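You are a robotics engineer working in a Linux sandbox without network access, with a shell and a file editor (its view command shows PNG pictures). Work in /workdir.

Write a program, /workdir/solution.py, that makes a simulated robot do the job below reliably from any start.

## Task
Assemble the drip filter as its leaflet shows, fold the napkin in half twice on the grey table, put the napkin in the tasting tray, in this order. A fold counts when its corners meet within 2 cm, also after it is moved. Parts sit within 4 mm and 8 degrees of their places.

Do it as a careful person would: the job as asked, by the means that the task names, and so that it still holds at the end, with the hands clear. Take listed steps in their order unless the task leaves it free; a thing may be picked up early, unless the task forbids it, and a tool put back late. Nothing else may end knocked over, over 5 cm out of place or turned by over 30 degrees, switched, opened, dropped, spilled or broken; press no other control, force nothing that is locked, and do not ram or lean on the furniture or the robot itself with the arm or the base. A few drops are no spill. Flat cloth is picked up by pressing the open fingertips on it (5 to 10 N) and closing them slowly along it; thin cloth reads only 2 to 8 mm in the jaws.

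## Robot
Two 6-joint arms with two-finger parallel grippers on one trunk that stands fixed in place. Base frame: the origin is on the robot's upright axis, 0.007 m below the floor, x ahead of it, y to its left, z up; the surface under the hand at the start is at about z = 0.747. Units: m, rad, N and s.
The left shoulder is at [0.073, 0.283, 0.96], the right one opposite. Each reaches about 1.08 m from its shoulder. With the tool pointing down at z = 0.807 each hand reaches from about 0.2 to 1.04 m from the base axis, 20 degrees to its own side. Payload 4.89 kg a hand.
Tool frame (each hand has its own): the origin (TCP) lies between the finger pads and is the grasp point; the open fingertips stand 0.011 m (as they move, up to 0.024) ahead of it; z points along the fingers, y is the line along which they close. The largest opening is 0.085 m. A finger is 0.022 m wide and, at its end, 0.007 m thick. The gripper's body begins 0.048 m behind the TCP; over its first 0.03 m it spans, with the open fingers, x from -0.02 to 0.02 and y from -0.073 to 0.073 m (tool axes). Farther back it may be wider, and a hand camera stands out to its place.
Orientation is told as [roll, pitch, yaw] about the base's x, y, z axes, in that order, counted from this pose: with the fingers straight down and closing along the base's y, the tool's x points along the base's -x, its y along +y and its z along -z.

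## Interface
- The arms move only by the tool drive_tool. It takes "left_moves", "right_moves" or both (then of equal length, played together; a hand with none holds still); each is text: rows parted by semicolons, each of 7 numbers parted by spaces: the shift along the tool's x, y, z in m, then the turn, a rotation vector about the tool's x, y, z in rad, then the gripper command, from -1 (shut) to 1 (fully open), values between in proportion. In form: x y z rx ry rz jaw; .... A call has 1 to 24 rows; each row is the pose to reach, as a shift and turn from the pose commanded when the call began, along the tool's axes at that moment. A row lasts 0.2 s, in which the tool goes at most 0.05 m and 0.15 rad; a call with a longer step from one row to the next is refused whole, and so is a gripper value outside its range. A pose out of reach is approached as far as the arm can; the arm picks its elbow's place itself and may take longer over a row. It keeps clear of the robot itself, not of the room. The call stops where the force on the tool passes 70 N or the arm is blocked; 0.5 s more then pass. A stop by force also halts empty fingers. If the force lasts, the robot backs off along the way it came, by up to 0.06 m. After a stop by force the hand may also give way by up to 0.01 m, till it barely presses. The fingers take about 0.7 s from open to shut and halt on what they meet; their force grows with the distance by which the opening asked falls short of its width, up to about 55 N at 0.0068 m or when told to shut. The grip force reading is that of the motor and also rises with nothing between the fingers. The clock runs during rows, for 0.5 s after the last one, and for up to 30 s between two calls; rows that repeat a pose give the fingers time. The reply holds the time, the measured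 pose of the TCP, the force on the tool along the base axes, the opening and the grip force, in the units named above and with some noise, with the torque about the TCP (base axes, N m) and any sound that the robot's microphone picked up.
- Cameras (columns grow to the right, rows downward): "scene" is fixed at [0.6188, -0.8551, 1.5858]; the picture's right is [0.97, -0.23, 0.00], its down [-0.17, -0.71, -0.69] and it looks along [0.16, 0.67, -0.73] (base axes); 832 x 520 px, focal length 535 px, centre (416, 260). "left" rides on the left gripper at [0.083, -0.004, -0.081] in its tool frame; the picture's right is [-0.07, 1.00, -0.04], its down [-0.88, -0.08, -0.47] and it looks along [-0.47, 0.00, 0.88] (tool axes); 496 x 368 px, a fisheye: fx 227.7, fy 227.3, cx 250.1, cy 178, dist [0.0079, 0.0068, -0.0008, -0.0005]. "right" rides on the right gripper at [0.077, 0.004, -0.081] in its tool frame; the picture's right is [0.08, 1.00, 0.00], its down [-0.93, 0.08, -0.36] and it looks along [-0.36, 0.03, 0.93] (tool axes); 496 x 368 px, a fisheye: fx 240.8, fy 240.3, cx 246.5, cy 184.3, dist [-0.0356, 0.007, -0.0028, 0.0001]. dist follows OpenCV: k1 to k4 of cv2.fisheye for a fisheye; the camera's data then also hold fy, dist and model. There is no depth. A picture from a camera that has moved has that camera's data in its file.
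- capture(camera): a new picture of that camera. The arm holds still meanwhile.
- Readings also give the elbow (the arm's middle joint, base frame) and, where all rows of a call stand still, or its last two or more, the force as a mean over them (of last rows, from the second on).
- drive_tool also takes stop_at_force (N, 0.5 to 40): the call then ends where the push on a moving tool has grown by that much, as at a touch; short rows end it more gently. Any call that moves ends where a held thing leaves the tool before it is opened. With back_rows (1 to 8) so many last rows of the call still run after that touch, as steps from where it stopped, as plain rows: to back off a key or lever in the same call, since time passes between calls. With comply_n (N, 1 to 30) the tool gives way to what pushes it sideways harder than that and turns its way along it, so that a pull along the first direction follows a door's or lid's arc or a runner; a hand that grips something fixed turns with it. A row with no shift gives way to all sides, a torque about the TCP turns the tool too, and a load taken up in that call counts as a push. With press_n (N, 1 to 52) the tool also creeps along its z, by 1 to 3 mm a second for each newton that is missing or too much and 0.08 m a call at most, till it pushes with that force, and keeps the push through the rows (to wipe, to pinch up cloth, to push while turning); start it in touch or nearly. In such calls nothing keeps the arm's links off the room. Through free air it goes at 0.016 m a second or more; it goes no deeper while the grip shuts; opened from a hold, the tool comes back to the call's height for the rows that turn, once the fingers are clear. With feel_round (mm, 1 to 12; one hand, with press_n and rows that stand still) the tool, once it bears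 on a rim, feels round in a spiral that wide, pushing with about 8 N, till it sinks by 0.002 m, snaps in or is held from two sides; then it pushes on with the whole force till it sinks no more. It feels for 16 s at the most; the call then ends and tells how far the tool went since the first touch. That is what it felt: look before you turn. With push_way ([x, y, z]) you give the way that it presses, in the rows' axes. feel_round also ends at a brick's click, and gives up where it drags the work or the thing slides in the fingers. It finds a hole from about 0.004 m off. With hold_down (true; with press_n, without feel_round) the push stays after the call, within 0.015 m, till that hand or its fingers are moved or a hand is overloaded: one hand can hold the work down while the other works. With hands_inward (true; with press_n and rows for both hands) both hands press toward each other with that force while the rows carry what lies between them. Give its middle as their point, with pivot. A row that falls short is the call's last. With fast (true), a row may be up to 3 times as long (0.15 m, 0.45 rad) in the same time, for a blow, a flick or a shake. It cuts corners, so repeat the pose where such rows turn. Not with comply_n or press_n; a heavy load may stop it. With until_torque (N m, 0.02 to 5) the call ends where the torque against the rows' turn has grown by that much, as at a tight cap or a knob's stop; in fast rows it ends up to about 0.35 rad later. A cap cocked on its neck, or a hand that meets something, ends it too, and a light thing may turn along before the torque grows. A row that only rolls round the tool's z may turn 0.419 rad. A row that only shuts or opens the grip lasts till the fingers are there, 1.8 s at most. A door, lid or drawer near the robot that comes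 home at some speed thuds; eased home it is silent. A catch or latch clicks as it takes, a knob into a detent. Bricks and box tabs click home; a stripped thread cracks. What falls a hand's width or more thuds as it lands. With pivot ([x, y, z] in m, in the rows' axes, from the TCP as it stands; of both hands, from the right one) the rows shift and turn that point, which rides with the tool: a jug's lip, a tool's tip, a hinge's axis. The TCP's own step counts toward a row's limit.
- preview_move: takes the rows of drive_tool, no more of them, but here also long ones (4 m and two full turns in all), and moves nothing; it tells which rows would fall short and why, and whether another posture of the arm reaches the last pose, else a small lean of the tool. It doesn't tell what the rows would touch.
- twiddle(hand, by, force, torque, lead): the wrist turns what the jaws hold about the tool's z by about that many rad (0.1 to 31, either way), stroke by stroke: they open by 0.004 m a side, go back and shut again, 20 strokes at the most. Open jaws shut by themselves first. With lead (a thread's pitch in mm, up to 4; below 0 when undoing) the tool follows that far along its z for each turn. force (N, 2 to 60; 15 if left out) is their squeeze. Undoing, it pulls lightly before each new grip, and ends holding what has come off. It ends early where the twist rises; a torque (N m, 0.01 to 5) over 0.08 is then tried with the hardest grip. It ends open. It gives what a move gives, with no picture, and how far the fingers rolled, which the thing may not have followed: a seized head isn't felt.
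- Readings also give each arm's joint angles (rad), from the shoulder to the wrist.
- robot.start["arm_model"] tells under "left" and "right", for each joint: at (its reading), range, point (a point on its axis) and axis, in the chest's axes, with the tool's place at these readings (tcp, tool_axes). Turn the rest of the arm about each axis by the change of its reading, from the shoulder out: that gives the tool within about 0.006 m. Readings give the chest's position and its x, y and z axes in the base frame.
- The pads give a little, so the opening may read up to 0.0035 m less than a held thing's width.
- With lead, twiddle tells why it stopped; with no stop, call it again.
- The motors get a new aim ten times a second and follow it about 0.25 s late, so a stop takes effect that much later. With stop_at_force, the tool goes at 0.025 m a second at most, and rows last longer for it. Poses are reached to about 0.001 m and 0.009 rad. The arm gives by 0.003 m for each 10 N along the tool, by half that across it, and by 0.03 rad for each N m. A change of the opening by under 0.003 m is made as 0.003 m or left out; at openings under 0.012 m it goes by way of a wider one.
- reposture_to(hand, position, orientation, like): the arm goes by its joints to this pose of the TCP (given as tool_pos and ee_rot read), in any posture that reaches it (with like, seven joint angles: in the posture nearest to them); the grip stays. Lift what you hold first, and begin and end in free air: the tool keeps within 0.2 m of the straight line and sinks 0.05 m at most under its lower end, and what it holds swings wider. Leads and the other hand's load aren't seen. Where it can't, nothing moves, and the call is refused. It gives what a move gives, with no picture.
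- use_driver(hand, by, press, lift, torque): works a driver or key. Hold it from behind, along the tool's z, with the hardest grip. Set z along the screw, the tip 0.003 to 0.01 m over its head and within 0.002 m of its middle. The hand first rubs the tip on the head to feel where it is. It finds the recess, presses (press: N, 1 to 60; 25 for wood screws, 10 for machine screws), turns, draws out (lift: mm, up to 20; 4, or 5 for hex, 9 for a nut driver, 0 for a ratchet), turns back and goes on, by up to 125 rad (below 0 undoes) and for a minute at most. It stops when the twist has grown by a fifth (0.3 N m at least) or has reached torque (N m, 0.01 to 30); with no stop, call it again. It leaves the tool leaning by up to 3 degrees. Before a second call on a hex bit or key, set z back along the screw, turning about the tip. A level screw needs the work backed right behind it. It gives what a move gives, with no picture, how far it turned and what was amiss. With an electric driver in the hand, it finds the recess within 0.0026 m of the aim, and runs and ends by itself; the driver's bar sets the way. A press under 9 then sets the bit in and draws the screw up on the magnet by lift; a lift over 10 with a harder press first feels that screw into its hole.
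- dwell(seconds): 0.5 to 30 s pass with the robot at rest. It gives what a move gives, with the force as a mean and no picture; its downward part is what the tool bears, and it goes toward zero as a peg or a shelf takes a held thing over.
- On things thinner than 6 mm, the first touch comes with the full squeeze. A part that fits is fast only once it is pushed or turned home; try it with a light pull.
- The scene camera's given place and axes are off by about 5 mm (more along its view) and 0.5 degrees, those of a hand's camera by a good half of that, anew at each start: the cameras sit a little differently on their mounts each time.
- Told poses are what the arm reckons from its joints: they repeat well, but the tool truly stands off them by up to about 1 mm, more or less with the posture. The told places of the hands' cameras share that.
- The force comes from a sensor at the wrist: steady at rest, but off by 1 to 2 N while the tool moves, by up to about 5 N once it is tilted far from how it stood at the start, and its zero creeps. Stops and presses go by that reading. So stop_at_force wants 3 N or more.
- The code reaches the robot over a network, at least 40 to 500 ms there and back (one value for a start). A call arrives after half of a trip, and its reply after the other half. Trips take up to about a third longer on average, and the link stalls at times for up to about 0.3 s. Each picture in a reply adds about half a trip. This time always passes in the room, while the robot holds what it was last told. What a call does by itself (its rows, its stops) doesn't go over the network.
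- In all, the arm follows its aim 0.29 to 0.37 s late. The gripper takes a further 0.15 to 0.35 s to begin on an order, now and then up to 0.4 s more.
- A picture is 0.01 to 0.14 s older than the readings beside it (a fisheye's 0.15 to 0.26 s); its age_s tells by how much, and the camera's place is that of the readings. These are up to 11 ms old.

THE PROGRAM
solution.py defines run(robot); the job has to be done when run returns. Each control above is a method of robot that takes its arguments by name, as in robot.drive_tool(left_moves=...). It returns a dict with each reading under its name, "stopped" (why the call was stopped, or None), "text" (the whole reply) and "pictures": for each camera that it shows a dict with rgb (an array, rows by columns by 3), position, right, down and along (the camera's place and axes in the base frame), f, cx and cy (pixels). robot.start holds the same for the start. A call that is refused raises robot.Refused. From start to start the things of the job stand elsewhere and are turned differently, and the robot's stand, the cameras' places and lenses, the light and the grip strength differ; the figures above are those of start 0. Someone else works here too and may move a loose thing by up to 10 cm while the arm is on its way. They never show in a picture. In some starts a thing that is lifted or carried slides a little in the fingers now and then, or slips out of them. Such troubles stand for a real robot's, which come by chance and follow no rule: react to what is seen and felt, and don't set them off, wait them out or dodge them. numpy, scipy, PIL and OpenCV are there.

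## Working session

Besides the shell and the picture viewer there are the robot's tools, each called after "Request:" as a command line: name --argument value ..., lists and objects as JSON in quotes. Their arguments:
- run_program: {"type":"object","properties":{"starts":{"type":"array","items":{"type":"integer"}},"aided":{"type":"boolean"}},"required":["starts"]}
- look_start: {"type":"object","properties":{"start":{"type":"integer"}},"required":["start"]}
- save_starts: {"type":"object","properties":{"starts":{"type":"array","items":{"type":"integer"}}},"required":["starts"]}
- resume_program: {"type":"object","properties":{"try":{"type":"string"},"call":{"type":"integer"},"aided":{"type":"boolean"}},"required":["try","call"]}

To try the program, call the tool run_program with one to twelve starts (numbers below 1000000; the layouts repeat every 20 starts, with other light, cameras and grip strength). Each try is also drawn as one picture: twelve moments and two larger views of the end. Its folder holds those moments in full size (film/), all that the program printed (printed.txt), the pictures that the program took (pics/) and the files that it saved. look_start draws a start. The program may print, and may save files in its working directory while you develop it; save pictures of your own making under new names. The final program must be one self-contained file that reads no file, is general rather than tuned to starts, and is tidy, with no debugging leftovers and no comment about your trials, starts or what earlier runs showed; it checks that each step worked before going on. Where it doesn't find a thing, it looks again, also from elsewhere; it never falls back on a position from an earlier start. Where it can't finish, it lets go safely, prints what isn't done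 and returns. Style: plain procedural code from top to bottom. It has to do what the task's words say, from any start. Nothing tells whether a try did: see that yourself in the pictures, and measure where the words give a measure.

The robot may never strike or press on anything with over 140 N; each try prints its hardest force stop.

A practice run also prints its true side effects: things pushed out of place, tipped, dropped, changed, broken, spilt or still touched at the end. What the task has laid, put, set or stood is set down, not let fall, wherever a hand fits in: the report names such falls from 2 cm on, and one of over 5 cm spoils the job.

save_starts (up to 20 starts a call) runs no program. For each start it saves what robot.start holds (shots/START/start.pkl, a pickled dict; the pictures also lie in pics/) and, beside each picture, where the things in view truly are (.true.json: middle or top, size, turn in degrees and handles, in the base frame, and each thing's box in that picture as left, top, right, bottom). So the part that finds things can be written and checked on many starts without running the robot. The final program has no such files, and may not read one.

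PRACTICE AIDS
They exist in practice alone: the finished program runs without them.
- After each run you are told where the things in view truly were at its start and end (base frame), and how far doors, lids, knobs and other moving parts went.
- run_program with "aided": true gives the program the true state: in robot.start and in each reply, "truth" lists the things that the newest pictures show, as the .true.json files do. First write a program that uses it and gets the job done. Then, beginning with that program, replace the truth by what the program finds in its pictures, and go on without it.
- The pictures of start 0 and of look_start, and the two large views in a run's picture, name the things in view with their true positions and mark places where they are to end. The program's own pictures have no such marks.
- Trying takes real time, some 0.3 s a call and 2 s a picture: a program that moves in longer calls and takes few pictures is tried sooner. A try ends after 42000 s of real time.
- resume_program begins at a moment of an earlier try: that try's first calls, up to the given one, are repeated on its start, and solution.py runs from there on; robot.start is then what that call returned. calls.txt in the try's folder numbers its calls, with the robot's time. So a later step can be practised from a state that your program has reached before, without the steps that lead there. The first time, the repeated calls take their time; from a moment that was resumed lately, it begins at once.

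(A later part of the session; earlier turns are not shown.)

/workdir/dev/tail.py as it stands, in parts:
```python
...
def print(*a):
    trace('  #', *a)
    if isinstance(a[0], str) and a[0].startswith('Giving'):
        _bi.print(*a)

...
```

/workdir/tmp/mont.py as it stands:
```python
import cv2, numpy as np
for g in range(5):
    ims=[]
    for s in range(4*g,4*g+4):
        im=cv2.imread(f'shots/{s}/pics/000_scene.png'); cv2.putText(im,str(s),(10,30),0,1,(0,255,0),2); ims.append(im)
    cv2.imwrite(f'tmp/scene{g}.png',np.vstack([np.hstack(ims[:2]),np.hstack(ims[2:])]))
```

```bash
cd /workdir && cat src/00_head.py src/10_motion.py
```

```text
"""Build the drip filter, fold the napkin twice, lay it in the tray.

Once the grey table is found, all places are in its frame: the origin is its front left corner,
x goes into its depth, y to the left (so the top lies at negative y) and z up from the top.
"""
from itertools import permutations, product

import cv2
import numpy as np
from scipy.ndimage import gaussian_filter1d, maximum_filter1d
from scipy.optimize import least_squares
from scipy.spatial.transform import Rotation

HANDS = ("left", "right")
SIDE = dict(left=1, right=-1)
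UP = np.array([0.0, 0.0, 1.0])
FINGERS_DOWN = np.diag([-1.0, 1.0, -1.0])
WIDE_OPEN = 0.085

world = {}  # the robot, its newest readings and what has been found out so far


def need(condition, complaint):
    """Give up the job with this complaint unless the condition holds."""
    if not condition:
        raise RuntimeError(complaint)


def length(v):
    return np.linalg.norm(v, axis=-1)


def unit(v):
    return np.asarray(v, float) / np.maximum(length(v), 1e-9)[..., None]


def at(xy, z):
    return np.array([xy[0], xy[1], z], float)


def heading(angle):
    return np.stack([np.cos(angle), np.sin(angle)], -1)


def bearing(v):
    return np.arctan2(v[1], v[0])


def wrap(angle):
    return (angle + np.pi) % (2 * np.pi) - np.pi


def turned(axes, angle):
    return Rotation.from_euler("z", angle).as_matrix() @ axes


def first(items):
    return items[0]


# ---------------------------------------------------------------- the arms

def to_table(point):
    return (np.asarray(point, float) - world["origin"]) @ world["axes"]


def tool_pose(hand):
    reply = world["reply"]
    turn = Rotation.from_euler("xyz", reply[hand + "_ee_rot"]).as_matrix() @ FINGERS_DOWN
    return to_table(reply[hand + "_tool_pos"]), world["axes"].T @ turn


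def finger_gap(hand):
    return world["reply"][hand + "_finger_gap"]


def attitude(yaw, lean=0.0):
    """Tool axes with level jaws; the fingers lean toward the yaw, the camera rides behind them."""
    return Rotation.from_euler("yz", [-lean, yaw]).as_matrix() @ FINGERS_DOWN


def tips_ahead(gap):
    """How far the fingertips stand ahead of the TCP at this opening."""
    return np.sqrt(0.057 ** 2 - (gap / 2 - 0.005) ** 2) - 0.0325


def fingertips(hand):
    place, axes = tool_pose(hand)
    return place + axes[:, 2] * tips_ahead(finger_gap(hand))


def tips_at(point, axes, gap=0.0):
    """The TCP's place with the lowest edge of the fingertips at this point."""
    return point - axes[:, 2] * tips_ahead(gap) + UP * (0.011 * abs(axes[2, 0]) + (gap / 2 + 0.007) * abs(axes[2, 1]))


def shoulder(hand):
    return to_table(world["shoulders"][hand])


def arm_shape(hand, place, axes):
    """The arm's wrist, knuckle, forearm end and elbow, its spare reach and its last joint's angle."""
    side, root = SIDE[hand], shoulder(hand)
    wrist = place - 0.242 * axes[:, 2]
    swing = bearing(wrist - root) + side * np.arcsin(min(1.0, 0.134 / length((wrist - root)[:2])))
    across = at(heading(swing + np.pi / 2), 0)
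    link = unit(np.cross(across, axes[:, 2])) * -1
    knuckle = wrist - 0.1 * link
    forearm = knuckle + side * 0.134 * across
    span = length(forearm - root)
    line = (forearm - root) / span
    along = min(0.425, (0.425 ** 2 - 0.392 ** 2 + span ** 2) / (2 * span))
    elbow = root + along * line + np.sqrt(0.425 ** 2 - along ** 2) * np.cross(line, across)
    spin = np.arctan2(np.cross(link, axes[:, 0]) @ axes[:, 2], -link @ axes[:, 0])
    return (wrist, knuckle, forearm, elbow), 0.817 - span, spin


def reaches(hand, place, axes):
    _, spare, spin = arm_shape(hand, place, axes)
    return spare > 0.012 and abs(spin) < 2.95


def arm_balls(hand, place, axes, gap):
    """Rows of centre and radius of balls that cover the hand, its camera and the forearm."""
    local = [(0, 0, -0.09, 0.042), (0, 0, -0.14, 0.045), (0, 0, -0.19, 0.045),
             (0.088, 0, -0.095, 0.034), (-0.055, 0, -0.13, 0.035)]
    for side in (1, -1):
        local += [(0, side * (gap / 2 + 0.002), tips_ahead(gap) - 0.011, 0.011),
                  (0, side * (gap / 2 + 0.011), -0.02, 0.016), (0, side * (gap / 4 + 0.033), -0.055, 0.022)]
    local = np.array(local)
    (wrist, knuckle, forearm, elbow), _, _ = arm_shape(hand, place, axes)
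    arm = [(*wrist, 0.06), (*knuckle, 0.055), (*(knuckle + forearm) / 2, 0.045), (*forearm, 0.055)]
    arm += [(*(forearm + t * (elbow - forearm)), 0.05) for t in (0.2, 0.4, 0.6, 0.8)]
    return np.vstack([np.c_[place + local[:, :3] @ axes.T, local[:, 3]], arm])


def room_beside(balls, xy, radius, top):
    """The least distance from these balls to an upright cylinder on the table."""
    return np.min(np.hypot(np.maximum(length(balls[:, :2] - xy) - radius, 0), np.maximum(balls[:, 2] - top, 0))
                  - balls[:, 3])


def room_left(balls, ignore=()):
    """The least distance from these balls to the things on the table, the leaflet and the next table's things."""
    x, y, z, radii = balls.T
    foot, inward = world["leaflet"]
    gaps = [np.hypot(np.maximum(0.02 - y, 0), np.maximum(z - 0.07, 0)),
            np.hypot(np.maximum(0.22 - y, 0), np.maximum(z - 0.16, 0)) + np.maximum(0.15 - x, 0),
            np.max([0.35 * z - 0.94 * (balls[:, :2] - foot) @ inward, z - 0.3, -0.63 - y], 0),
            np.where(radii > 0.03, z, 1.0)]
    return min([np.min(gaps - radii)] + [room_beside(balls, *thing) for name, thing in world["things"].items()
                                         if name not in ignore])


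def room_between(a, b):
    """The least distance between two sets of balls."""
    return np.min(length(a[:, None, :3] - b[:, :3]) - a[:, 3:] - b[:, 3])


def send_rows(rows, **options):
    """Drive the hands through rows of (place, axes, gap)."""
    moves = {}
    for hand, poses in rows.items():
        origin, frame = tool_pose(hand)
        moves[hand + "_moves"] = "; ".join(
            " ".join("%.5f" % v for v in (*((place - origin) @ frame),
                                          *Rotation.from_matrix(frame.T @ axes).as_rotvec(),
                                          np.clip(2 * gap / WIDE_OPEN - 1, -1, 1)))
            for place, axes, gap in poses)
        world["jaws"][hand] = poses[-1][2]
    world["reply"] = world["robot"].drive_tool(**moves, **options)
    return world["reply"]["stopped"]


def within_a_row(hand, place, axes):
    return length(place - tool_pose(hand)[0]) < 0.049 and Rotation.from_matrix(axes.T @ tool_pose(hand)[1]).magnitude() < 0.149


def between(hand, start, end, share):
    """The pose this share of the way; the last joint turns the way round that its range allows."""
    place = start[0] + share * (end[0] - start[0])
    z = unit(start[1][:, 2] + share * (end[1][:, 2] - start[1][:, 2]))
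    x = unit(start[1][:, 0] - z * (z @ start[1][:, 0]))
    axes = np.stack([x, np.cross(z, x), z], 1)
    spin = (1 - share) * arm_shape(hand, *start[:2])[2] + share * arm_shape(hand, *end[:2])[2]
    axes = axes @ Rotation.from_euler("z", arm_shape(hand, place, axes)[2] - spin).as_matrix()
    return place, axes, start[2] + share * (end[2] - start[2])


def travel(ways, step=0.045, **options):
    """Move the hands together through their lists of (place, axes, gap); None keeps a value."""
    now = {hand: (*tool_pose(hand), world["jaws"][hand]) for hand in ways}
    rows = {hand: [] for hand in ways}
    for stage in zip(*ways.values()):
        goal = {hand: [old if new is None else new for old, new in zip(now[hand], pose)]
                for hand, pose in zip(ways, stage)}
        count = 1
        for hand in ways:
            turn = np.hypot(length(goal[hand][1][:, 2] - now[hand][1][:, 2]) * 1.2,
                            arm_shape(hand, *goal[hand][:2])[2] - arm_shape(hand, *now[hand][:2])[2])
            shift = length(goal[hand][0] - now[hand][0])
            count = max(count, int(np.ceil(max(shift / step, (turn + 2.5 * shift) / 0.135))))
        for hand in ways:
            rows[hand] += [between(hand, now[hand], goal[hand], (i + 1) / count) for i in range(count)]
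        now = goal
    total = len(rows[hand])
    for chunk in np.array_split(np.arange(total), -(-total // 22)):
        if not all(within_a_row(hand, *rows[hand][chunk[0]][:2]) for hand in ways):
            return "it fell behind"
        stopped = send_rows({hand: [rows[hand][i] for i in chunk] for hand in ways}, **options)
        if stopped:
            return stopped
    return None


def move(hand, place=None, axes=None, gap=None, **options):
    return travel({hand: [(place, axes, gap)]}, **options)


def feel_down(hand, place):
    """Sink till something is touched at or up to 5 mm under this place. Tells how far above it that was."""
    for _ in range(3):
        before = tool_pose(hand)[0][2]
        move(hand, place - 0.005 * UP, stop_at_force=3.5, step=0.003)
        height = tool_pose(hand)[0][2]
        if height < place[2] + 0.0015 or height > before - 0.0006:
            break
    return height - place[2]


def work_fingers(hand, gap):
    """Open or close to this gap while the fingertips stay where they are."""
    place, axes = tool_pose(hand)
    now = finger_gap(hand)
    gaps = np.linspace(now, gap, max(2, int(abs(gap - now) / 0.004) + 1))[1:]
    send_rows({hand: [(place + axes[:, 2] * (tips_ahead(now) - tips_ahead(g)), axes, g) for g in gaps]})


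def pull_into_reach(hand, place, axes):
    """The place, drawn toward the shoulder as far as the arm needs."""
    place = np.array(place, float)
    while arm_shape(hand, place, axes)[1] < 0.015:
        place[:2] += 0.005 * unit((shoulder(hand) - place)[:2])
    return place


def glide(hand, place, axes, gap=None, load=np.zeros((0, 4))):
    """Go to a pose over everything in between, and tell whether the hand got there.

    A load (balls in the tool frame) is carried slowly and low.
    """
    start, end = (*tool_pose(hand), world["jaws"][hand]), (place, axes, world["jaws"][hand] if gap is None else gap)
    count = 2 + int(length((place - start[0])[:2]) / 0.02 + length(axes[:, 0] - start[1][:, 0]) / 0.2)
    poses = [between(hand, start, end, share) for share in np.linspace(0, 1, count)]
    lowest = max(min(start[0][2], place[2]), 0 if len(load) or count < 4 else 0.125)
    heights = []
    for xy, frame, jaws in poses:
        options = []
        for height in np.arange(lowest, max(lowest + 0.01, 0.3), 0.012):
            point = pull_into_reach(hand, at(xy, height), frame)
            room = room_left(np.vstack([arm_balls(hand, point, frame, jaws), np.c_[point + load[:, :3] @ frame.T, load[:, 3]]]))
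            options.append((room - 0.1 * height, height))
            if room > (0.006 if len(load) else 0.015):
                break
        heights.append(max(options)[1])
    heights = maximum_filter1d([start[0][2], *heights, place[2]], 3)[1:-1]
    heights = np.minimum(np.maximum.accumulate(heights), np.maximum.accumulate(heights[::-1])[::-1])
    way = [(pull_into_reach(hand, at(xy, height), frame), frame, jaws) for (xy, frame, jaws), height in zip(poses, heights)]
    bends = [pose for pose, bend in zip(way, np.r_[1, np.diff(heights, 2), 1]) if bend]
    travel({hand: bends + [end]}, step=0.028 if len(load) else 0.045)
    return length(tool_pose(hand)[0] - place) < 0.02


def fly(hand, place, axes, gap=None):
    need(glide(hand, place, axes, gap), "the %s arm was held up: %s" % (hand, world["reply"]["stopped"]))


def parked(hand):
    """The hand's pose beside the table's front, out of the other one's way."""
    return to_table(world["shoulders"][hand] * (1, 1.15, 1) + (0.4, 0, 0.1)), world["axes"].T @ attitude(0), WIDE_OPEN


def park(hand):
    """Bring the hand to where it parks; if it is held up, the other arm makes way first."""
    if length(tool_pose(hand)[0] - parked(hand)[0]) > 0.02 and not glide(hand, *parked(hand)):
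        glide(other(hand), *parked(other(hand)))
        fly(hand, *parked(hand))


def other(hand):
    return HANDS[hand == "left"]
```

```bash
cd /workdir && cat src/30_assembly.py src/50_main.py
```

```text
# ---------------------------------------------------------------- looking over the table

def view_from(hand, xy, height, yaw, lean=0.0):
    """A picture from as near to this pose as the hand gets."""
    axes = attitude(yaw, lean)
    place = pull_into_reach(hand, at(xy, height), axes)
    while place[2] < 0.3 and room_left(arm_balls(hand, place, axes, WIDE_OPEN)) < 0.015:
        place = pull_into_reach(hand, place + (-0.005, 0, 0.015), axes)
    spin = arm_shape(hand, place, axes)[2]
    park(other(hand))
    fly(hand, place, axes @ Rotation.from_euler("z", spin - np.clip(spin, -2.9, 2.9)).as_matrix(), WIDE_OPEN)
    return look(hand)


def feel_front():
    """Set the frame exactly on the table's front edge by touching it with both hands."""
    touches = []
    for hand, y in zip(HANDS, (-0.2, -0.5)):
        fly(hand, tips_at(np.array([-0.024, y, -0.012]), attitude(0)), attitude(0), 0.0)
        need(move(hand, tool_pose(hand)[0] + (0.028, 0, 0), stop_at_force=3.5, step=0.003), "the table's edge wasn't felt")
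        touches.append(at(fingertips(hand) + (0.011, 0, 0), 0))
        travel({hand: [(touches[-1] + (-0.025, 0, z), None, None) for z in (0.012, 0.12)]})
    print("front", touches)  #dev
    line = touches[0] - touches[1]
    world["origin"] = world["origin"] + world["axes"] @ (touches[0] - line * touches[0][1] / line[1])
    world["axes"] = turned(world["axes"], bearing(line) - np.pi / 2)


def find_table():
    """Find the table's edges by sight and its height by touch."""
    for ahead in (0.68, 0.75, 0.6):
        travel({hand: [(to_table((ahead, y, 1.1)), world["axes"].T @ attitude(0, -0.15), WIDE_OPEN)]
                for hand, y in zip(HANDS, (0.22, -0.38))})
        pictures = [look(hand) for hand in HANDS]
        if fit_table(pictures):
            break
    else:
        need(False, "the grey table isn't to be seen")
    grid = level_grid((0.0, -0.7), (0.25, -0.42), 0.002)
    view, seen = tint_view(pictures[1], grid)
    bare = seen & (abs(blur(view, 1.5) @ (1, 0, -1)) < 0.12) & (abs(blur(view, 1.5) - blur(view, 8))[..., 0] < 0.08)
    room = cv2.distanceTransform(np.pad(np.uint8(bare), 1), cv2.DIST_L2, 3)[1:-1, 1:-1]
    xy = grid.reshape(-1, 3)[room.argmax()]
    move("right", at(xy, 0.055), attitude(0), 0.0)
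    need(feel_down("right", at(xy, -0.005)) > 0, "the table top wasn't felt")
    world["origin"] = world["origin"] + UP * (tool_pose("right")[0][2] - tips_ahead(0) + 0.0005)
    move("right", at(xy, 0.12))
    fit_table(pictures)
    feel_front()
    return pictures


def survey_views():
    return [view_from(*view) for view in (
        ("right", (0.27, -0.5), 0.17, 0.0), ("right", (0.31, -0.3), 0.17, 1.5), ("right", (0.27, -0.26), 0.17, 2.9, -0.3),
        ("left", (0.19, -0.34), 0.17, 0.0), ("left", (0.19, -0.12), 0.17, 0.0), ("left", (0.31, -0.18), 0.17, -1.5),
        ("left", (0.2, -0.2), 0.17, -2.7))]


def look_for_tray():
    """Find the tray from above. Tells the picture that shows it."""
    for view in (((0.22, -0.8), 0.27, 0.0), ((0.2, -0.74), 0.3, 1.5), ((0.2, -0.8), 0.3, -1.5)):
        if find_tray(picture := view_from("right", *view)):
            return picture
    need(False, "the tray isn't to be seen")


def note_part(name, foot):
    world["feet"][name] = foot
    world["things"][name] = (foot[:2], PARTS[name]["radius"] * world["scale"], foot[2] + PARTS[name]["height"] * world["scale"])


def survey():
    """Find the table and everything on it, and choose where to build the filter."""
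    overview = find_table()
    world["wood"] = wood_redness(look_for_tray())
    pictures = survey_views()
    find_leaflet(overview + pictures)
    find_heap(overview + pictures)
    world["scale"] = kit_scale(pictures)
    feet, _ = find_parts(pictures, list(PARTS))
    for name, foot in calibrate(pictures, feet).items():
        note_part(name, foot)
    world["site"] = choose_site()


def sight(picture, name):
    """Look for the part near where it is thought to stand, and note its place. Tells whether it is there."""
    foot, score = spot(picture, name, world["feet"][name], 0.015)
    print(name, "seen %.1f %.2f" % (1000 * length(foot - world["feet"][name]), score))  #dev
    if score < (0.2 if name == "glass" else 0.35):
        return False
    note_part(name, foot)
    return True


def follow_stack(shift):
    """Note that the stack has been moved by about so much, and take its new axis from a close look."""
    for name in world["stacked"]:
        note_part(name, world["feet"][name] + shift)
    bearer = [name for name in world["stacked"] if name != "press"][-1]
    xy, _, top = world["things"][bearer]
    sight(view_from(BUILDER, xy, top + 0.04, 0.0), bearer)
    world["site"] = world["feet"][bearer][:2]


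def search_again():
    """Look over the table again for the stack and for every part that is still loose."""
    if len(world["stacked"]) == 1:
        world["stacked"] = []
    names = [name for name in PARTS if name not in world["stacked"]]
    for _ in range(2):
        pictures = survey_views()
        if world["stacked"] and length(shift := stack_shift(pictures)) > 0.003:
            follow_stack(shift)
        feet, scores = find_parts(pictures, names)
        missing = [name for name in names if scores[name] < (0.06 if name == "glass" else 0.22)]
        if not missing:
            break
    need(not missing, "not to be seen standing on the table: " + ", ".join(missing))
    for name in names:
        note_part(name, refine(pictures, name, feet[name]))


# ---------------------------------------------------------------- handling the filter's parts

BUILDER = "left"

# How each part is held, at the kit's nominal size: the width between the pads, how far the grip
# lies beside the part's axis (where a rim is pinched), the heights of the gripped face's top and
# of the fingertips, and the play that the fingers have on each side when they come and go.
GRIPS = {
    "coaster": [dict(width=0.012, aside=0.037, top=0.012, tips=0.006, play=0.006)],
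    "glass": [dict(width=0.064, aside=0.0, top=0.078, tips=0.046, play=0.008)],
    "plate": [dict(width=0.080, aside=0.0, top=0.0165, tips=0.003, play=0.008),
              dict(width=0.0045, aside=0.0377, top=0.0165, tips=0.012, play=0.005)],
    "cup": [dict(width=0.055, aside=0.0, top=0.050, tips=0.020, play=0.008)],
    "press": [dict(width=0.0135, aside=0.0, top=0.040, tips=0.030, play=0.006)],
    "lid": [dict(width=0.018, aside=0.0, top=0.028, tips=0.014, play=0.008)],
}


def grip_offset(grip, axes):
    """From the part's foot to the TCP of a hand that holds it with these axes."""
    sine, cosine, depth = abs(axes[2, 0]) + 1e-6, -axes[2, 2], grip["top"] - grip["tips"]
    if grip["aside"]:
        forward = 0.011 * cosine - (min(depth / sine, 0.022) * cosine - depth * sine / cosine) / 2
    else:
        forward = (depth - 0.011 * sine) / 2 * sine / cosine + 0.004 * sine
    return (at(forward * unit(axes[:2, 2]), grip["tips"] + 0.011 * sine)
            + axes @ (0, grip["aside"], -tips_ahead(grip["width"])))


def best_yaw(hand, name, foot, grip):
    """The merit of the roomiest way for this hand to hold the part there with this grip, and the tool's axes."""
    outward, best = bearing(foot - shoulder(hand)), (-np.inf, None)
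    for turn in np.arange(-3, 3.1, 0.2):
        axes = attitude(outward + turn, grip["lean"])
        place = foot + grip_offset(grip, axes)
        if reaches(hand, place, axes) and reaches(hand, place + 0.025 * UP, axes):
            room = room_left(arm_balls(hand, place, axes, grip["free"]), [name] + world["stacked"] * bool(foot[2]))
            merit = 40 * min(room, 0.012) + 100 * min(room, 0.002) - 2 * abs(grip["lean"]) - 0.02 * abs(turn)
            best = max(best, (merit, axes), key=first)
    return best


def best_grip(hand, name, least_lean, most_lean):
    """The merit of the most upright and roomy grip by which this hand can take the part, and that grip."""
    fitting = [grip for grip in GRIPS[name] if grip["width"] * world["scale"] < WIDE_OPEN - 0.003]
    sized = {key: value * world["scale"] for key, value in fitting[world["missed"].count(name) % len(fitting)].items()}
    sized.update(hand=hand, free=min(sized["width"] + 2 * sized["play"], WIDE_OPEN))
    best = (-np.inf, None)
    for lean in sorted(np.arange(least_lean, most_lean + 0.01, 0.08), key=abs):
        for aside in {sized["aside"], -sized["aside"]} if best[0] < 0.6 - 2 * abs(lean) else ():
            grip = dict(sized, lean=lean, aside=aside)
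            merit, grip["axes"] = best_yaw(hand, name, world["feet"][name], grip)
            best = max(best, (merit, grip), key=first)
    return best


def holds(grip):
    return finger_gap(grip["hand"]) > max(grip["width"] - 0.0038, 0.0008)


def clear_above(name, grip):
    """How far the hand rises from its grip till the fingertips are well above the part."""
    return UP * (PARTS[name]["height"] * world["scale"] - grip["tips"] + 0.025)


def let_go(name, grip):
    """Open the fingers, in the cup only by a little, and rise clear of the part."""
    hand = grip["hand"]
    place, axes = tool_pose(hand)
    move(hand, place + UP * (0.004 if name == "press" and place[2] > 0.1 else 0.001))
    work_fingers(hand, grip["width"] + 0.003 if name == "press" else grip["free"])
    risen = place + clear_above(name, grip)
    travel({hand: [(risen - 0.015 * UP, None, None), (pull_into_reach(hand, risen, axes), None, None)]}, step=0.015)
    move(hand, gap=max(grip["free"], 0.06))


def take(name, grip):
    """Grip the part that the hand hovers over. Tells the way from its foot to the TCP, or None if that failed."""
    hand, foot = grip["hand"], world["feet"][name]
    place = foot + grip_offset(grip, grip["axes"])
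    move(hand, gap=grip["free"])
    move(hand, at(place, tool_pose(hand)[0][2] - 0.004), grip["axes"])
    if grip["aside"]:
        high = feel_down(hand, place)
        move(hand, tool_pose(hand)[0] + 0.0008 * UP)
    else:
        high = feel_down(hand, place + 0.005 * UP) + 0.005
    if high < 0.003:
        work_fingers(hand, grip["width"])
        move(hand, gap=max(grip["width"] - 0.0065, 0))
        if holds(grip):
            place, axes = tool_pose(hand)
            if grip["aside"]:
                return place - spot(look(hand), name, foot, 0.008)[0]
            return place - foot - axes[:, 1] * ((place - foot) @ axes[:, 1])
    world["missed"].append(name)
    let_go(name, grip)
    return None


def seat(grip, offset, target, axes):
    """Lower the held part onto the target; where it stops on a rim, try places round about."""
    hand, tries = grip["hand"], []
    shifts = [radius * heading(bearing(axes[:, 0]) + turn * np.pi / 3)
              for radius in (0.0014, 0.0028) for turn in (0, 3, 1, 4, 2, 5)]
    for shift in [(0, 0)] + shifts + [None]:
        back_to_best = shift is None or (len(tries) > 1 and np.ptp([high for high, _ in tries]) > 0.002)
        place = min(tries, key=first)[1] if back_to_best else target + offset + at(shift, 0)
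        if tries:
            move(hand, tool_pose(hand)[0] + 0.008 * UP)
        move(hand, at(place, tool_pose(hand)[0][2]), axes)
        if not holds(grip):
            return
        tries.append((feel_down(hand, place), place))
        print("%s %.1f" % ("HIGH" if target[2] else "put", 1000 * tries[-1][0]))  #dev
        if back_to_best or tries[-1][0] < 0.0018 or not target[2] or not holds(grip):
            return


def bring(name, grip, target):
    """Take the part and stand it on the target. Tells whether its place is known afterward."""
    hand, axes = grip["hand"], grip["axes"]
    park(other(hand))
    hover = world["feet"][name] + grip_offset(dict(grip, aside=0), axes) + clear_above(name, grip)
    fly(hand, pull_into_reach(hand, hover, axes), axes, max(grip["free"], 0.06))
    if not sight(look(hand), name):
        return False
    offset = take(name, grip)
    if offset is None:
        return False
    del world["things"][name]
    load = np.c_[(PARTS[name]["radius"] * world["scale"] * ROUND[::9] - offset) @ axes, np.full(8, 0.004)]
    axes = best_yaw(hand, name, target, grip)[1]
    offset = axes @ grip["axes"].T @ offset
    move(hand, tool_pose(hand)[0] + (0.055 if name == "press" and world["feet"][name][2] else 0.012) * UP, step=0.008)
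    if holds(grip):
        glide(hand, target + offset + UP * (0.07 if name == "press" and target[2] else 0.02), axes, load=load)
    stack_stands = True
    if holds(grip) and target[2]:
        picture = look(hand)
        stack_stands = any(spot(picture, below, world["feet"][below], 0.004)[1] > 0.2 for below in world["stacked"])
    if holds(grip) and not stack_stands:
        target = world["feet"][name]
        axes, offset = grip["axes"], grip["axes"] @ axes.T @ offset
        glide(hand, target + offset + 0.02 * UP, axes, load=load)
    if holds(grip):
        seat(grip, offset, target, axes)
    foot = tool_pose(hand)[0] - tool_pose(hand)[1] @ axes.T @ offset
    note_part(name, at(foot, target[2] * (length((foot - target)[:2]) < 0.03)))
    let_go(name, grip)
    if name == "press" and world["feet"][name][2]:
        axes = attitude(bearing(foot - shoulder(hand)) - 2.4)
        fly(hand, at(foot, PARTS["lid"]["foot"] + 0.06) - 0.07 * axes[:, 0], axes)
    return stack_stands and sight(look(hand), name)


def free_spot(name, hands):
    """A clear place on the table that these hands reach upright, near to where the part stands."""
    best = (-np.inf, None)
    for foot in level_grid((0.06, -0.56), (0.34, -0.06), 0.02).reshape(-1, 3):
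        if all(reaches(hand, at(foot, 0.13), attitude(0)) for hand in hands):
            room = min(room_left(np.array([[*foot, 0.0]]), [name]), length(foot[:2] - world["site"]) - 0.06)
            best = max(best, (min(room, 0.075) - 0.03 * length(foot - world["feet"][name]), foot), key=first)
    need(best[0] > PARTS[name]["radius"], "there is no room to put the %s down" % name)
    return best[1]


def choose_site():
    """A place for the stack at the table's left side, which leaves the arms room for the napkin."""
    options = []
    for foot in level_grid((0.12, -0.075), (0.3, -0.06), 0.01).reshape(-1, 3):
        disc = np.c_[foot + 0.046 * ROUND[::6], np.zeros(12)]
        if reaches(BUILDER, foot + (0.005, 0, 0.21), attitude(0)) and room_left(disc, PARTS) > 0.02:
            crowd = sum(length(foot - world["feet"][name]) < limit for name in list(PARTS)[1:] for limit in (0.1, 0.12))
            options.append((foot[0] - 0.05 * crowd, foot[:2]))
    need(options, "there is no free place for the filter")
    return max(options, key=first)[1]


def put_aside(name):
    """Stand the part where the building hand can take it upright. Tells whether its place is known afterward."""
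    merit, grip = max((best_grip(hand, name, -0.8, 0.8) for hand in HANDS),
                      key=lambda option: option[0] + 0.15 * bool(option[1] and option[1]["hand"] == BUILDER))
    need(merit > -3, "the %s is out of reach" % name)
    return bring(name, grip, free_spot(name, {grip["hand"], BUILDER}))


def stacking_grip(name):
    """A roomy grip for the building hand, as upright as the stack's distance allows, or None."""
    above = at(world["site"], 0.2)
    outward = bearing(above - shoulder(BUILDER))
    lean = next((lean for lean in np.arange(0, 0.6, 0.08) if reaches(BUILDER, above, attitude(outward, lean))), 0.6)
    leeway = 0 if name == "press" or lean else 0.16
    merit, grip = best_grip(BUILDER, name, lean - leeway, lean + leeway)
    return grip if merit + 2 * lean > -0.5 else None


def stack(name):
    """Put the part onto the stack; if it is far off or badly seated, or another is in its way, that is first put aside."""
    for _ in range(10):
        target = at(world["site"], PARTS[name]["foot"] * world["scale"])
        if length(world["feet"][name] - target) < (0.008 if name == "coaster" else 0.003):
            world["stacked"].append(name)
            world["site"] = world["site"] + (world["feet"][name] - target)[:2] * {"glass": 0.5, "press": 0}.get(name, 1)
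            return
        in_the_way = [n for n in list(PARTS)[1:]
                      if name == "coaster" and length(world["feet"][n] - target) < 0.06 + PARTS[n]["radius"]]
        grip = None if in_the_way or world["feet"][name][2] else stacking_grip(name)
        if not (bring(name, grip, target) if grip else put_aside((in_the_way + [name])[0])):
            search_again()
            if name != "coaster" and not world["stacked"]:
                return
    need(False, "the %s won't go into its place" % name)


def assemble():
    """Stack the parts in the leaflet's order, each centred on the one that bears it."""
    for _ in range(20):
        stack(list(PARTS)[len(world["stacked"])])
        if len(world["stacked"]) == len(PARTS):
            return
    need(False, "the glass won't go into its place")


# ---------------------------------------------------------------- the job

def withdraw(hand):
    """Set down whatever the hand still holds, let go and draw the hand back."""
    if finger_gap(hand) > world["jaws"][hand] + 0.0008 and world["jaws"][hand] < 0.08:
        move(hand, tips_at(at(fingertips(hand), 0.003), tool_pose(hand)[1], finger_gap(hand)), stop_at_force=4)
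        work_fingers(hand, min(finger_gap(hand) + 0.015, WIDE_OPEN))
        move(hand, tool_pose(hand)[0] + 0.06 * UP, step=0.02)
    park(hand)


def attempt(step, *arguments):
    """Run a step. Tells whether it went through, and prints why if it didn't."""
    try:
        step(*arguments)
    except (RuntimeError, ValueError, cv2.error, world["robot"].Refused) as complaint:
        print("Broken off:", complaint)
        return False
    return True


def clear_hands():
    for hand in HANDS:
        attempt(withdraw, hand)


def carry_out(step):
    """Run a step; if it breaks off, clear the hands and take it up once more. Tells whether it is done."""
    for _ in range(2):
        if attempt(step):
            return True
        clear_hands()
    return False


def run(robot):
    start = robot.start
    world.clear()
    world.update(robot=robot, reply=start, origin=np.array([0, 0, 0.745]), axes=np.eye(3), scale=1.0, wood=0.22,
                 jaws={hand: start[hand + "_finger_gap"] for hand in HANDS},
                 shoulders={hand: np.add(start["arm_model"][hand]["point"][0], start["chest position"]) for hand in HANDS},
                 mounts={hand: np.zeros(6) for hand in HANDS}, things={}, feet={}, stacked=[], missed=[], pinched=[], refolds=0,
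                 leaflet=(np.array([0.42, 0.0]), np.array([1.0, 0.0])), tray=(np.zeros(2), 0.0, 0.0))
    if not (carry_out(survey) and carry_out(assemble)):
        print("Not done: the filter isn't assembled, and the napkin is neither folded nor in the tray.")
    elif not carry_out(serve_napkin):
        print("Not done: the napkin doesn't lie folded in the tray.")
    else:
        clear_hands()
```

```bash
cd /workdir && cat dev/mont.py && cat > tmp/m208.py <<'E'
import cv2,numpy as np
ids=[129,138,146,148,156,159,172,174,182,192,194,202,205,216,219,221]
import glob
ims=[]
for i in ids:
    f=glob.glob('runs/046_start208/pics/%03d_*.png'%i)[0]
    im=cv2.imread(f); cv2.putText(im,str(i),(10,30),0,1,(0,255,255),2); ims.append(im)
rows=[np.hstack(ims[i:i+4]) for i in range(0,16,4)]
cv2.imwrite('tmp/a.png',np.vstack(rows))
E
python3 tmp/m208.py; awk 'NR>=165 && NR<=200' runs/046_start208/calls.txt | tr '\n' ';'
```

```text
import pickle,cv2,numpy as np,sys,glob
def grid(ims,cols,w=496,h=368):
    out=[]
    for im in ims:
        s=min(w/im.shape[1],h/im.shape[0]); im=cv2.resize(im,None,fx=s,fy=s,interpolation=cv2.INTER_AREA if s<1 else cv2.INTER_CUBIC)
        if im.ndim==2: im=cv2.cvtColor(im,cv2.COLOR_GRAY2BGR)
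        c=np.zeros((h,w,3),np.uint8); c[:im.shape[0],:im.shape[1]]=im[:h,:w]; out.append(c)
    while len(out)%cols: out.append(np.zeros((h,w,3),np.uint8))
    return np.vstack([np.hstack(out[i:i+cols]) for i in range(0,len(out),cols)])
if __name__=='__main__':
    d=sorted(glob.glob('runs/%s*'%sys.argv[1]))[-1]
    L=pickle.load(open(d+'/log.pkl','rb'))
    cv2.imwrite('tmp/a.png',grid([np.ascontiguousarray(l[2]['rgb'][:,:,::-1]) for l in L],int(sys.argv[2]) if len(sys.argv)>2 else 3))
165 311.0 s drive_tool;166 314.0 s drive_tool;167 314.9 s drive_tool;168 317.5 s drive_tool;169 319.0 s drive_tool;170 319.2 s capture;171 320.4 s drive_tool;172 323.4 s drive_tool;173 323.6 s capture;174 326.7 s drive_tool;175 327.6 s drive_tool;176 330.2 s drive_tool;177 331.1 s drive_tool;178 332.9 s drive_tool;179 334.0 s drive_tool;180 335.8 s drive_tool;181 340.7 s drive_tool;182 345.4 s drive_tool;183 345.6 s capture;184 349.6 s drive_tool;185 349.8 s capture;186 353.4 s drive_tool;187 353.6 s capture;188 357.7 s drive_tool;189 361.6 s drive_tool;190 365.6 s drive_tool;191 368.9 s drive_tool;192 369.1 s capture;193 372.6 s drive_tool;194 372.7 s capture;195 377.0 s drive_tool;196 377.1 s capture;197 380.6 s drive_tool;198 380.7 s capture;199 384.8 s drive_tool;200 387.9 s drive_tool;
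```

View /workdir/tmp/a.png

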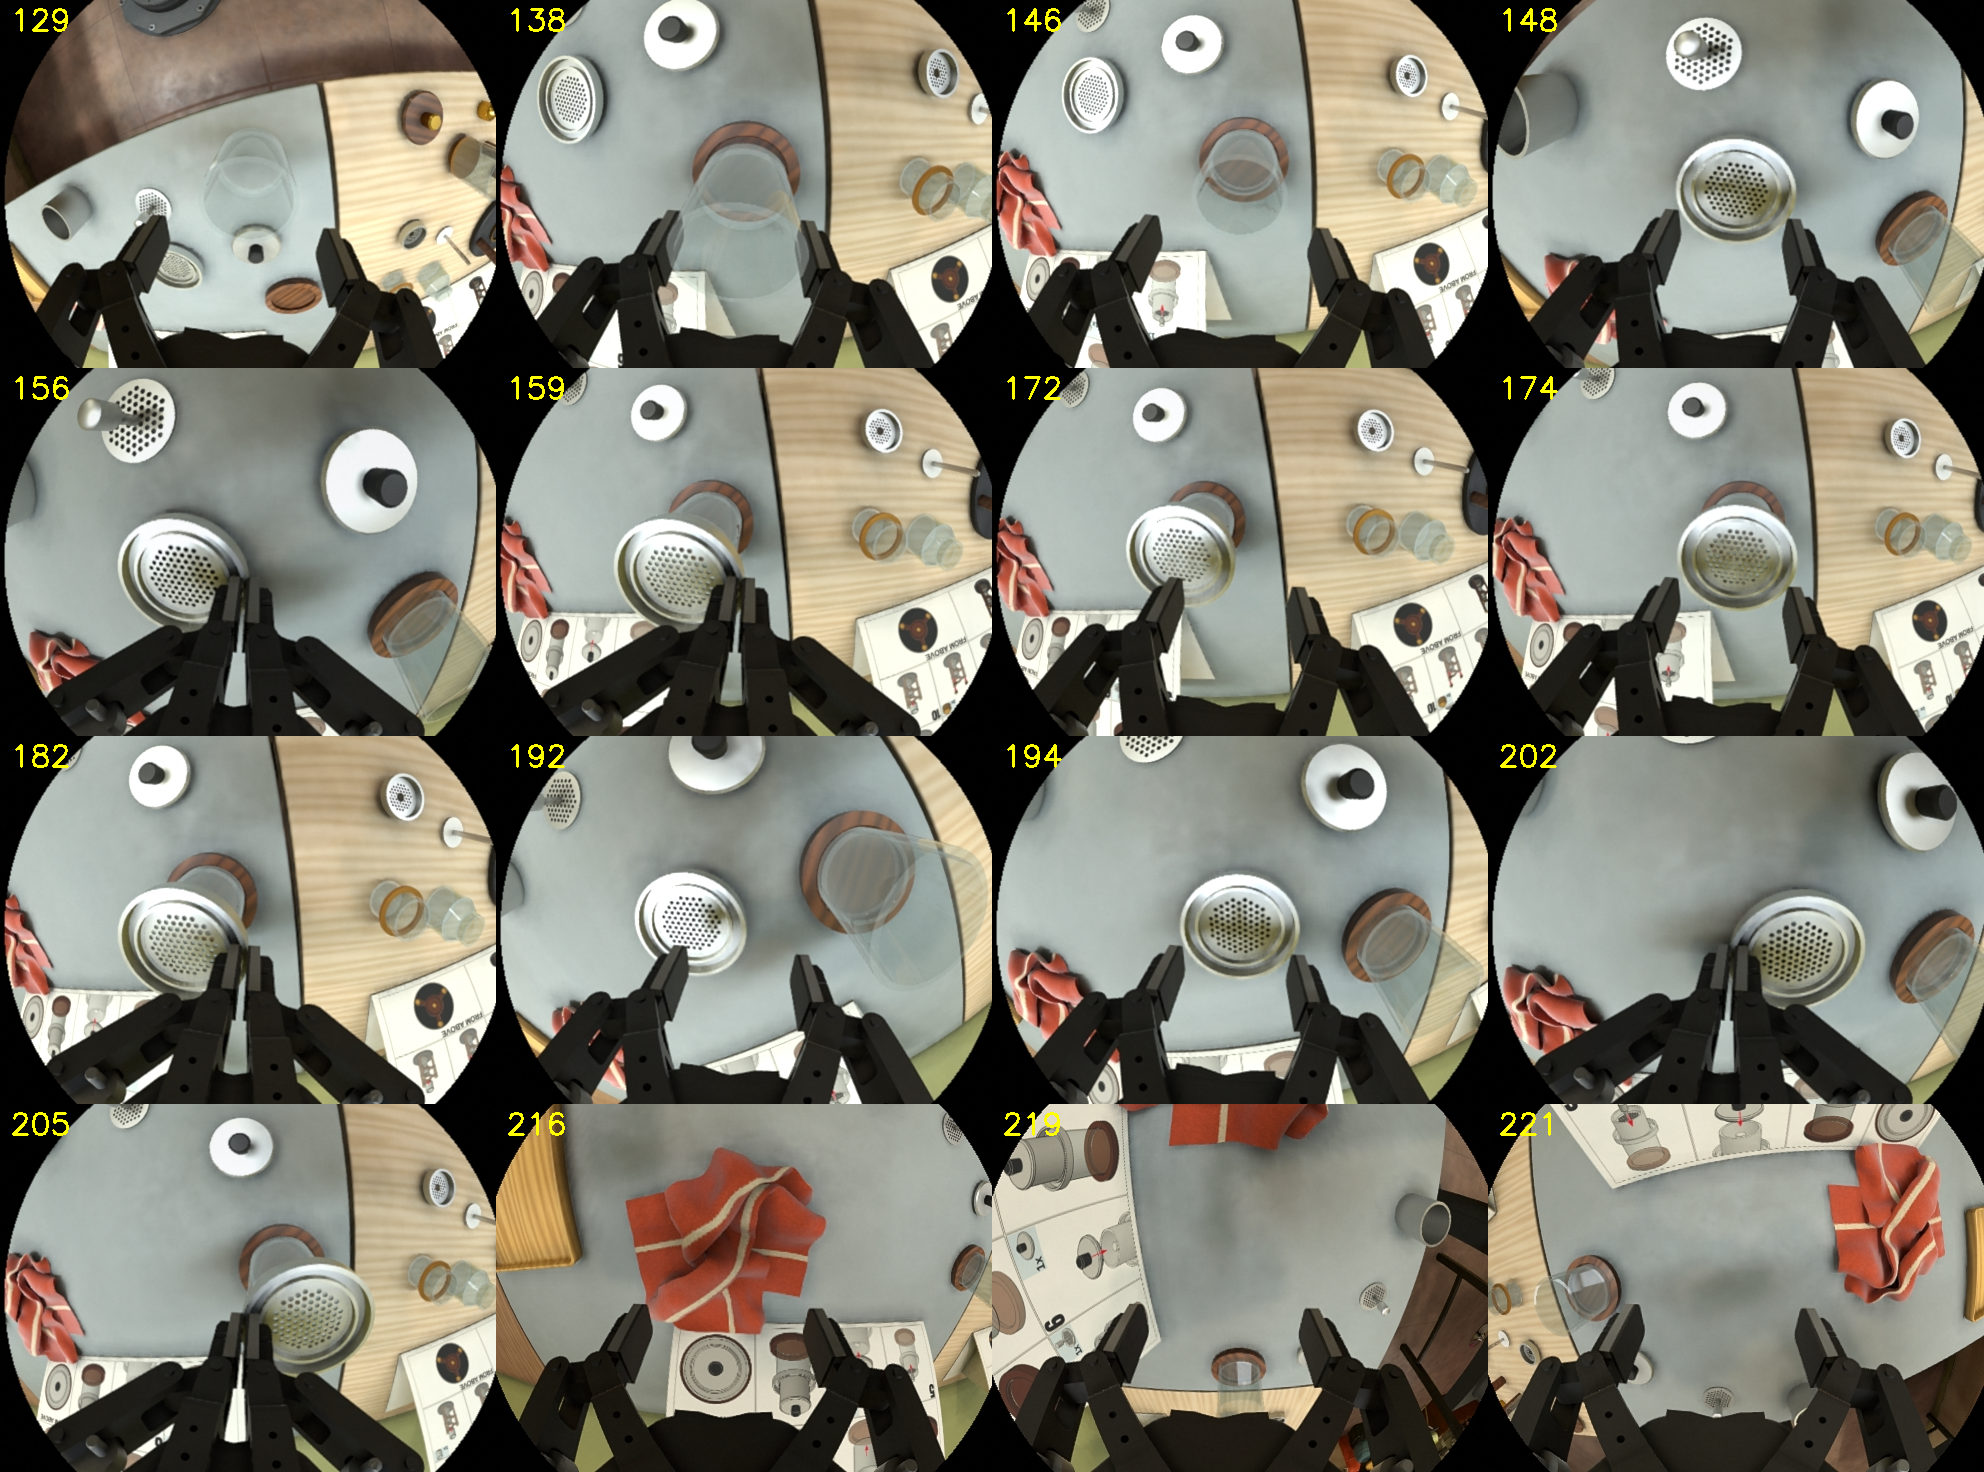

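```bash
cd /workdir && cat > solution.py <<'E'
def run(robot):
    r = robot.capture(camera="left")
    print(r["left_tool_pos"], r["left_finger_gap"], r["left_wrist_force"])
    for t in r["truth"]:
        if any(k in str(t) for k in ("filter plate", "coaster", "tasting glass")):
            print(str(t)[:300])
    robot.capture(camera="scene")
E
cat dev/tail.py; cat build.sh
```

```text
# ================================================================ dev tail
import pickle as _pk, time as _time, traceback as _tb, sys as _sys, copy as _copy, builtins as _bi
DEV = dict(pics=[], truth={}, n=0, trace=[], marks={})
FULL = {'coaster': 'coaster', 'glass': 'tasting glass', 'plate': 'filter plate', 'cup': 'filter cup', 'press': 'filter press', 'lid': 'filter lid'}
np.set_printoptions(precision=4, suppress=True, linewidth=200)

def trace(*a):
    DEV['trace'].append(' '.join(str(x) for x in a))

def print(*a):
    trace('  #', *a)
    if isinstance(a[0], str) and a[0].startswith('Giving'):
        _bi.print(*a)

def _stack(n=3):
    f, out = _sys._getframe(2), []
    while f and f.f_code.co_name != 'run':
        if f.f_code.co_name not in ('send_rows', 'travel', 'move', 'call'):
            out.append(f.f_code.co_name + (':' + f.f_locals['name'] if isinstance(f.f_locals.get('name'), str) and len(out) < 2 else ''))
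        f = f.f_back
    return '<'.join(out[:n])

def _state():
    return _copy.deepcopy({k: v for k, v in world.items() if k not in ('robot', 'reply') and not k.startswith('pic')})

class _Proxy:
    def __init__(self, robot):
        self.r, self.start, self.Refused = robot, robot.start, robot.Refused
        self.take(robot.start)
    def take(self, r):
        tr = r.get('truth') or []
        for t in (tr['things'] if isinstance(tr, dict) else tr):
            DEV['truth'][t['name']] = dict(t, call=DEV['n'])
    def __getattr__(self, m):
        def call(**kw):
            r = getattr(self.r, m)(**kw)
            DEV['n'] += 1
            self.take(r)
            if m == 'capture':
                trace(DEV['n'], 'pic', len(DEV['pics']), kw['camera'], _stack())
            else:
                hs = [h for h in HANDS if h + '_moves' in kw] or HANDS
                snd = [l for l in r['text'].split('\n') if 'sound' in l.lower() or 'heard' in l.lower() or 'felt' in l.lower() or 'first touch' in l.lower()]
                trace(DEV['n'], '%.0fs' % r['time'], _stack(), *['%s %s g%.4f F%s' % (h[0].upper(), to_table(r[h + '_tool_pos']), r[h + '_finger_gap'], r[h + '_wrist_force']) for h in hs], 'C%s' % np.round(corners() * 1000).astype(int).tolist() if 'serve_napkin0' in DEV['marks'] and 'napkin' in DEV['truth'] else '', r['stopped'] or '', *snd)
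            return r
        return call

_look = look
def look(hand):
    p = _look(hand)
    DEV['pics'].append(dict(pic={k: v for k, v in p.items() if k != 'log'}, where=_stack(5), truth=dict(DEV['truth']), world=_state(), call=DEV['n']))
    return p

def mark(tag):
    DEV['marks'][tag] = (DEV['n'], _state(), dict(DEV['truth']))
    trace('MARK', tag, DEV['n'], np.round(corners() * 1000).astype(int).tolist() if 'napkin' in DEV['truth'] and DEV['truth']['napkin']['call'] > 0 else '')

def _marked(fn):
    def wrapped(*a, **k):
        mark(fn.__name__ + str(sum(t.startswith(fn.__name__) for t in DEV['marks'])))
        return fn(*a, **k)
    return wrapped

for _n in ('assemble', 'serve_napkin', 'lay_out', 'fold_over', 'put_in_tray'):
    if _n in globals():
        globals()[_n] = _marked(globals()[_n])

_run = run
def run(robot):
    t0 = _time.process_time()
    try:
        globals().get('experiment', _run)(_Proxy(robot))
    except Exception:
        trace(_tb.format_exc())
        _bi.print(_tb.format_exc().strip().split("\n")[-1])
    mark('end')
    trace('cpu %.0f' % (_time.process_time() - t0))
    open('trace.txt', 'w').write('\n'.join(DEV['trace']) + '\n')
    _pk.dump(DEV['pics'], open('log.pkl', 'wb'))
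    _pk.dump(DEV['marks'], open('marks.pkl', 'wb'))

def resume(robot, folder, mark=None, pic=None):
    world.clear()
    if mark:
        DEV['n'], state, DEV['truth'] = _pk.load(open('/workdir/runs/%s/marks.pkl' % folder, 'rb'))[mark]
    else:
        l = _pk.load(open('/workdir/runs/%s/log.pkl' % folder, 'rb'))[pic]
        DEV['n'], state, DEV['truth'] = l['call'], l['world'], l['truth']
    world.update(state, robot=robot)
    world['reply'] = robot.dwell(seconds=0.5)

def true_foot(name):
    t = DEV['truth'][FULL[name]]
    return to_table(t['centre']) - UP * t['size'][2] / 2, t['tilt']

def corners():
    return to_table(DEV['truth']['napkin']['own_corners'])

def snap(tag, camera='scene', zoom=False, quiet=False):
    p = world['robot'].capture(camera=camera)['pictures'][camera]
    im = np.ascontiguousarray(p['rgb'][:, :, ::-1])
    if camera == 'scene':
        c = (world['origin'] + world['axes'] @ (0.15, -0.62, 0.05) - p['position']) @ np.stack([p['right'], p['down'], p['along']], 1)
        u, v = (c[:2] / c[2] * p['f'] + (p['cx'], p['cy'])).astype(int)
        im = cv2.resize(im[max(v - 120, 0):v + 120, max(u - 160, 0):u + 160], None, fx=1.55, fy=1.55, interpolation=cv2.INTER_CUBIC)
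    if zoom:
        im = cv2.resize(im[120:300, 130:370], None, fx=2, fy=2, interpolation=cv2.INTER_CUBIC)
    cv2.putText(im, '%d %s' % (DEV['n'], tag), (5, 15), 0, .5, (0, 255, 255))
    DEV['snaps'] = DEV.get('snaps', 0) + 1
    cv2.imwrite('snap%02d.png' % DEV['snaps'], im)
    if 'napkin' in DEV['truth'] and not quiet:
        print(tag, DEV['n'], np.round(corners() * 1000).astype(int).tolist(), DEV['truth']['napkin']['lies_open'], 'top %.0f' % (1000 * (DEV['truth']['napkin']['top_z'] - world['origin'][2])))
#!/bin/bash
# ./build.sh [dev [experiment.py]] ; lines marked #dev are left out of the plain build
cd /workdir
if [ -n "$1" ]; then cat src/*.py dev/tail.py $2 > solution.py; else cat src/*.py | grep -v '#dev' > solution.py; fi
python3 -m py_compile solution.py
```

Request:
resume_program --try "046_start208" --call 180 --aided true

```text
start 208: the program crashed; ended at 336 s after 1 calls; force stops 0; side effects: phin plate is still touched; picture: runs/047_start208/film.png
truly, at the start (base frame, m): coaster middle [0.87, -0.084, 0.737], turned -170.0 degrees; tasting glass middle [0.897, 0.194, 0.771], turned 92.0 degrees; filter plate middle [0.758, 0.037, 0.739], turned 176.0 degrees; filter cup middle [0.624, -0.071, 0.757], turned -123.0 degrees; filter press middle [0.622, 0.123, 0.751], turned 31.0 degrees; filter lid middle [0.748, 0.16, 0.745], turned 164.0 degrees; napkin middle [0.846, -0.248, 0.745], its own corners [[0.805, -0.215, 0.731], [0.923, -0.154, 0.732], [0.969, -0.21, 0.744], [0.789, -0.362, 0.731]], 36% lying open; grey table top [0.915, -0.223, 0.731], turned -93.0 degrees; tasting tray top [0.747, -0.554, 0.736], turned -90.0 degrees; tower lid middle [0.641, 0.379, 0.745], turned -107.0 degrees; drip spreader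 middle [0.804, 0.374, 0.739], turned -100.0 degrees; water vessel middle [0.701, 0.45, 0.767], turned -76.0 degrees; coffee cylinder middle [0.909, 0.356, 0.758], turned -134.0 degrees; ceramic filter middle [0.84, 0.45, 0.767], turned -150.0 degrees; tasting tray middle [0.747, -0.554, 0.744], turned -90.0 degrees; tower pillar middle [0.704, 0.515, 0.762], turned -136.0 degrees
truly, at the end (base frame, m): coaster middle [0.874, 0.176, 0.737], turned 126.0 degrees; tasting glass middle [0.873, 0.176, 0.778], turned 100.0 degrees; filter plate middle [0.83, 0.087, 0.774], turned 161.0 degrees; filter cup middle [0.624, -0.071, 0.757], turned -123.0 degrees; filter press middle [0.662, 0.058, 0.751], turned 30.0 degrees; filter lid middle [0.748, 0.16, 0.745], turned 164.0 degrees; napkin middle [0.846, -0.248, 0.745], its own corners [[0.805, -0.215, 0.731], [0.923, -0.154, 0.732], [0.969, -0.21, 0.744], [0.789, -0.362, 0.731]], 36% lying open; grey table top [0.915, -0.223, 0.731], turned -93.0 degrees; tasting tray top [0.747, -0.554, 0.736], turned -90.0 degrees; drip filter leaflet middle [1.071, -0.116, 0.867], turned -94.0 degrees; coffee cylinder middle [0.909, 0.356, 0.758], turned -134.0 degrees; drip spreader middle [0.804, 0.374, 0.739], turned -100.0 degrees; tower lid middle [0.641, 0.379, 0.745], turned -107.0 degrees; ceramic filter middle [0.84, 0.45, 0.767], turned -150.0 degrees; drip flask middle [0.933, 0.441, 0.763], turned -113.0 degrees; water vessel middle [0.701, 0.45, 0.767], turned -76.0 degrees
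Traceback (most recent call last):
  File "solution.py", line 3, in run
    print(r["left_tool_pos"], r["left_finger_gap"], r["left_wrist_force"])
          ~^^^^^^^^^^^^^^^^^
KeyError: 'left_tool_pos'
```

```bash
cd /workdir && cp dev/final_046.py solution.py; ls runs/047_start208/pics runs/047_start208/film; python3 - <<'E'
import cv2,glob
f=sorted(glob.glob('/workdir/runs/047_start208/pics/*left.png'))[-1]
im=cv2.imread(f); cv2.imwrite('/workdir/tmp/a.png',cv2.resize(im,None,fx=2,fy=2,interpolation=cv2.INTER_CUBIC))
E
```

```text
runs/047_start208/film:
00_0s.png
01_17s.png
02_40s.png
03_63s.png
04_93s.png
05_114s.png
06_148s.png
07_181s.png
08_213s.png
09_252s.png
10_297s.png
11_336s.png

runs/047_start208/pics:
215_left.json
215_left.png
```

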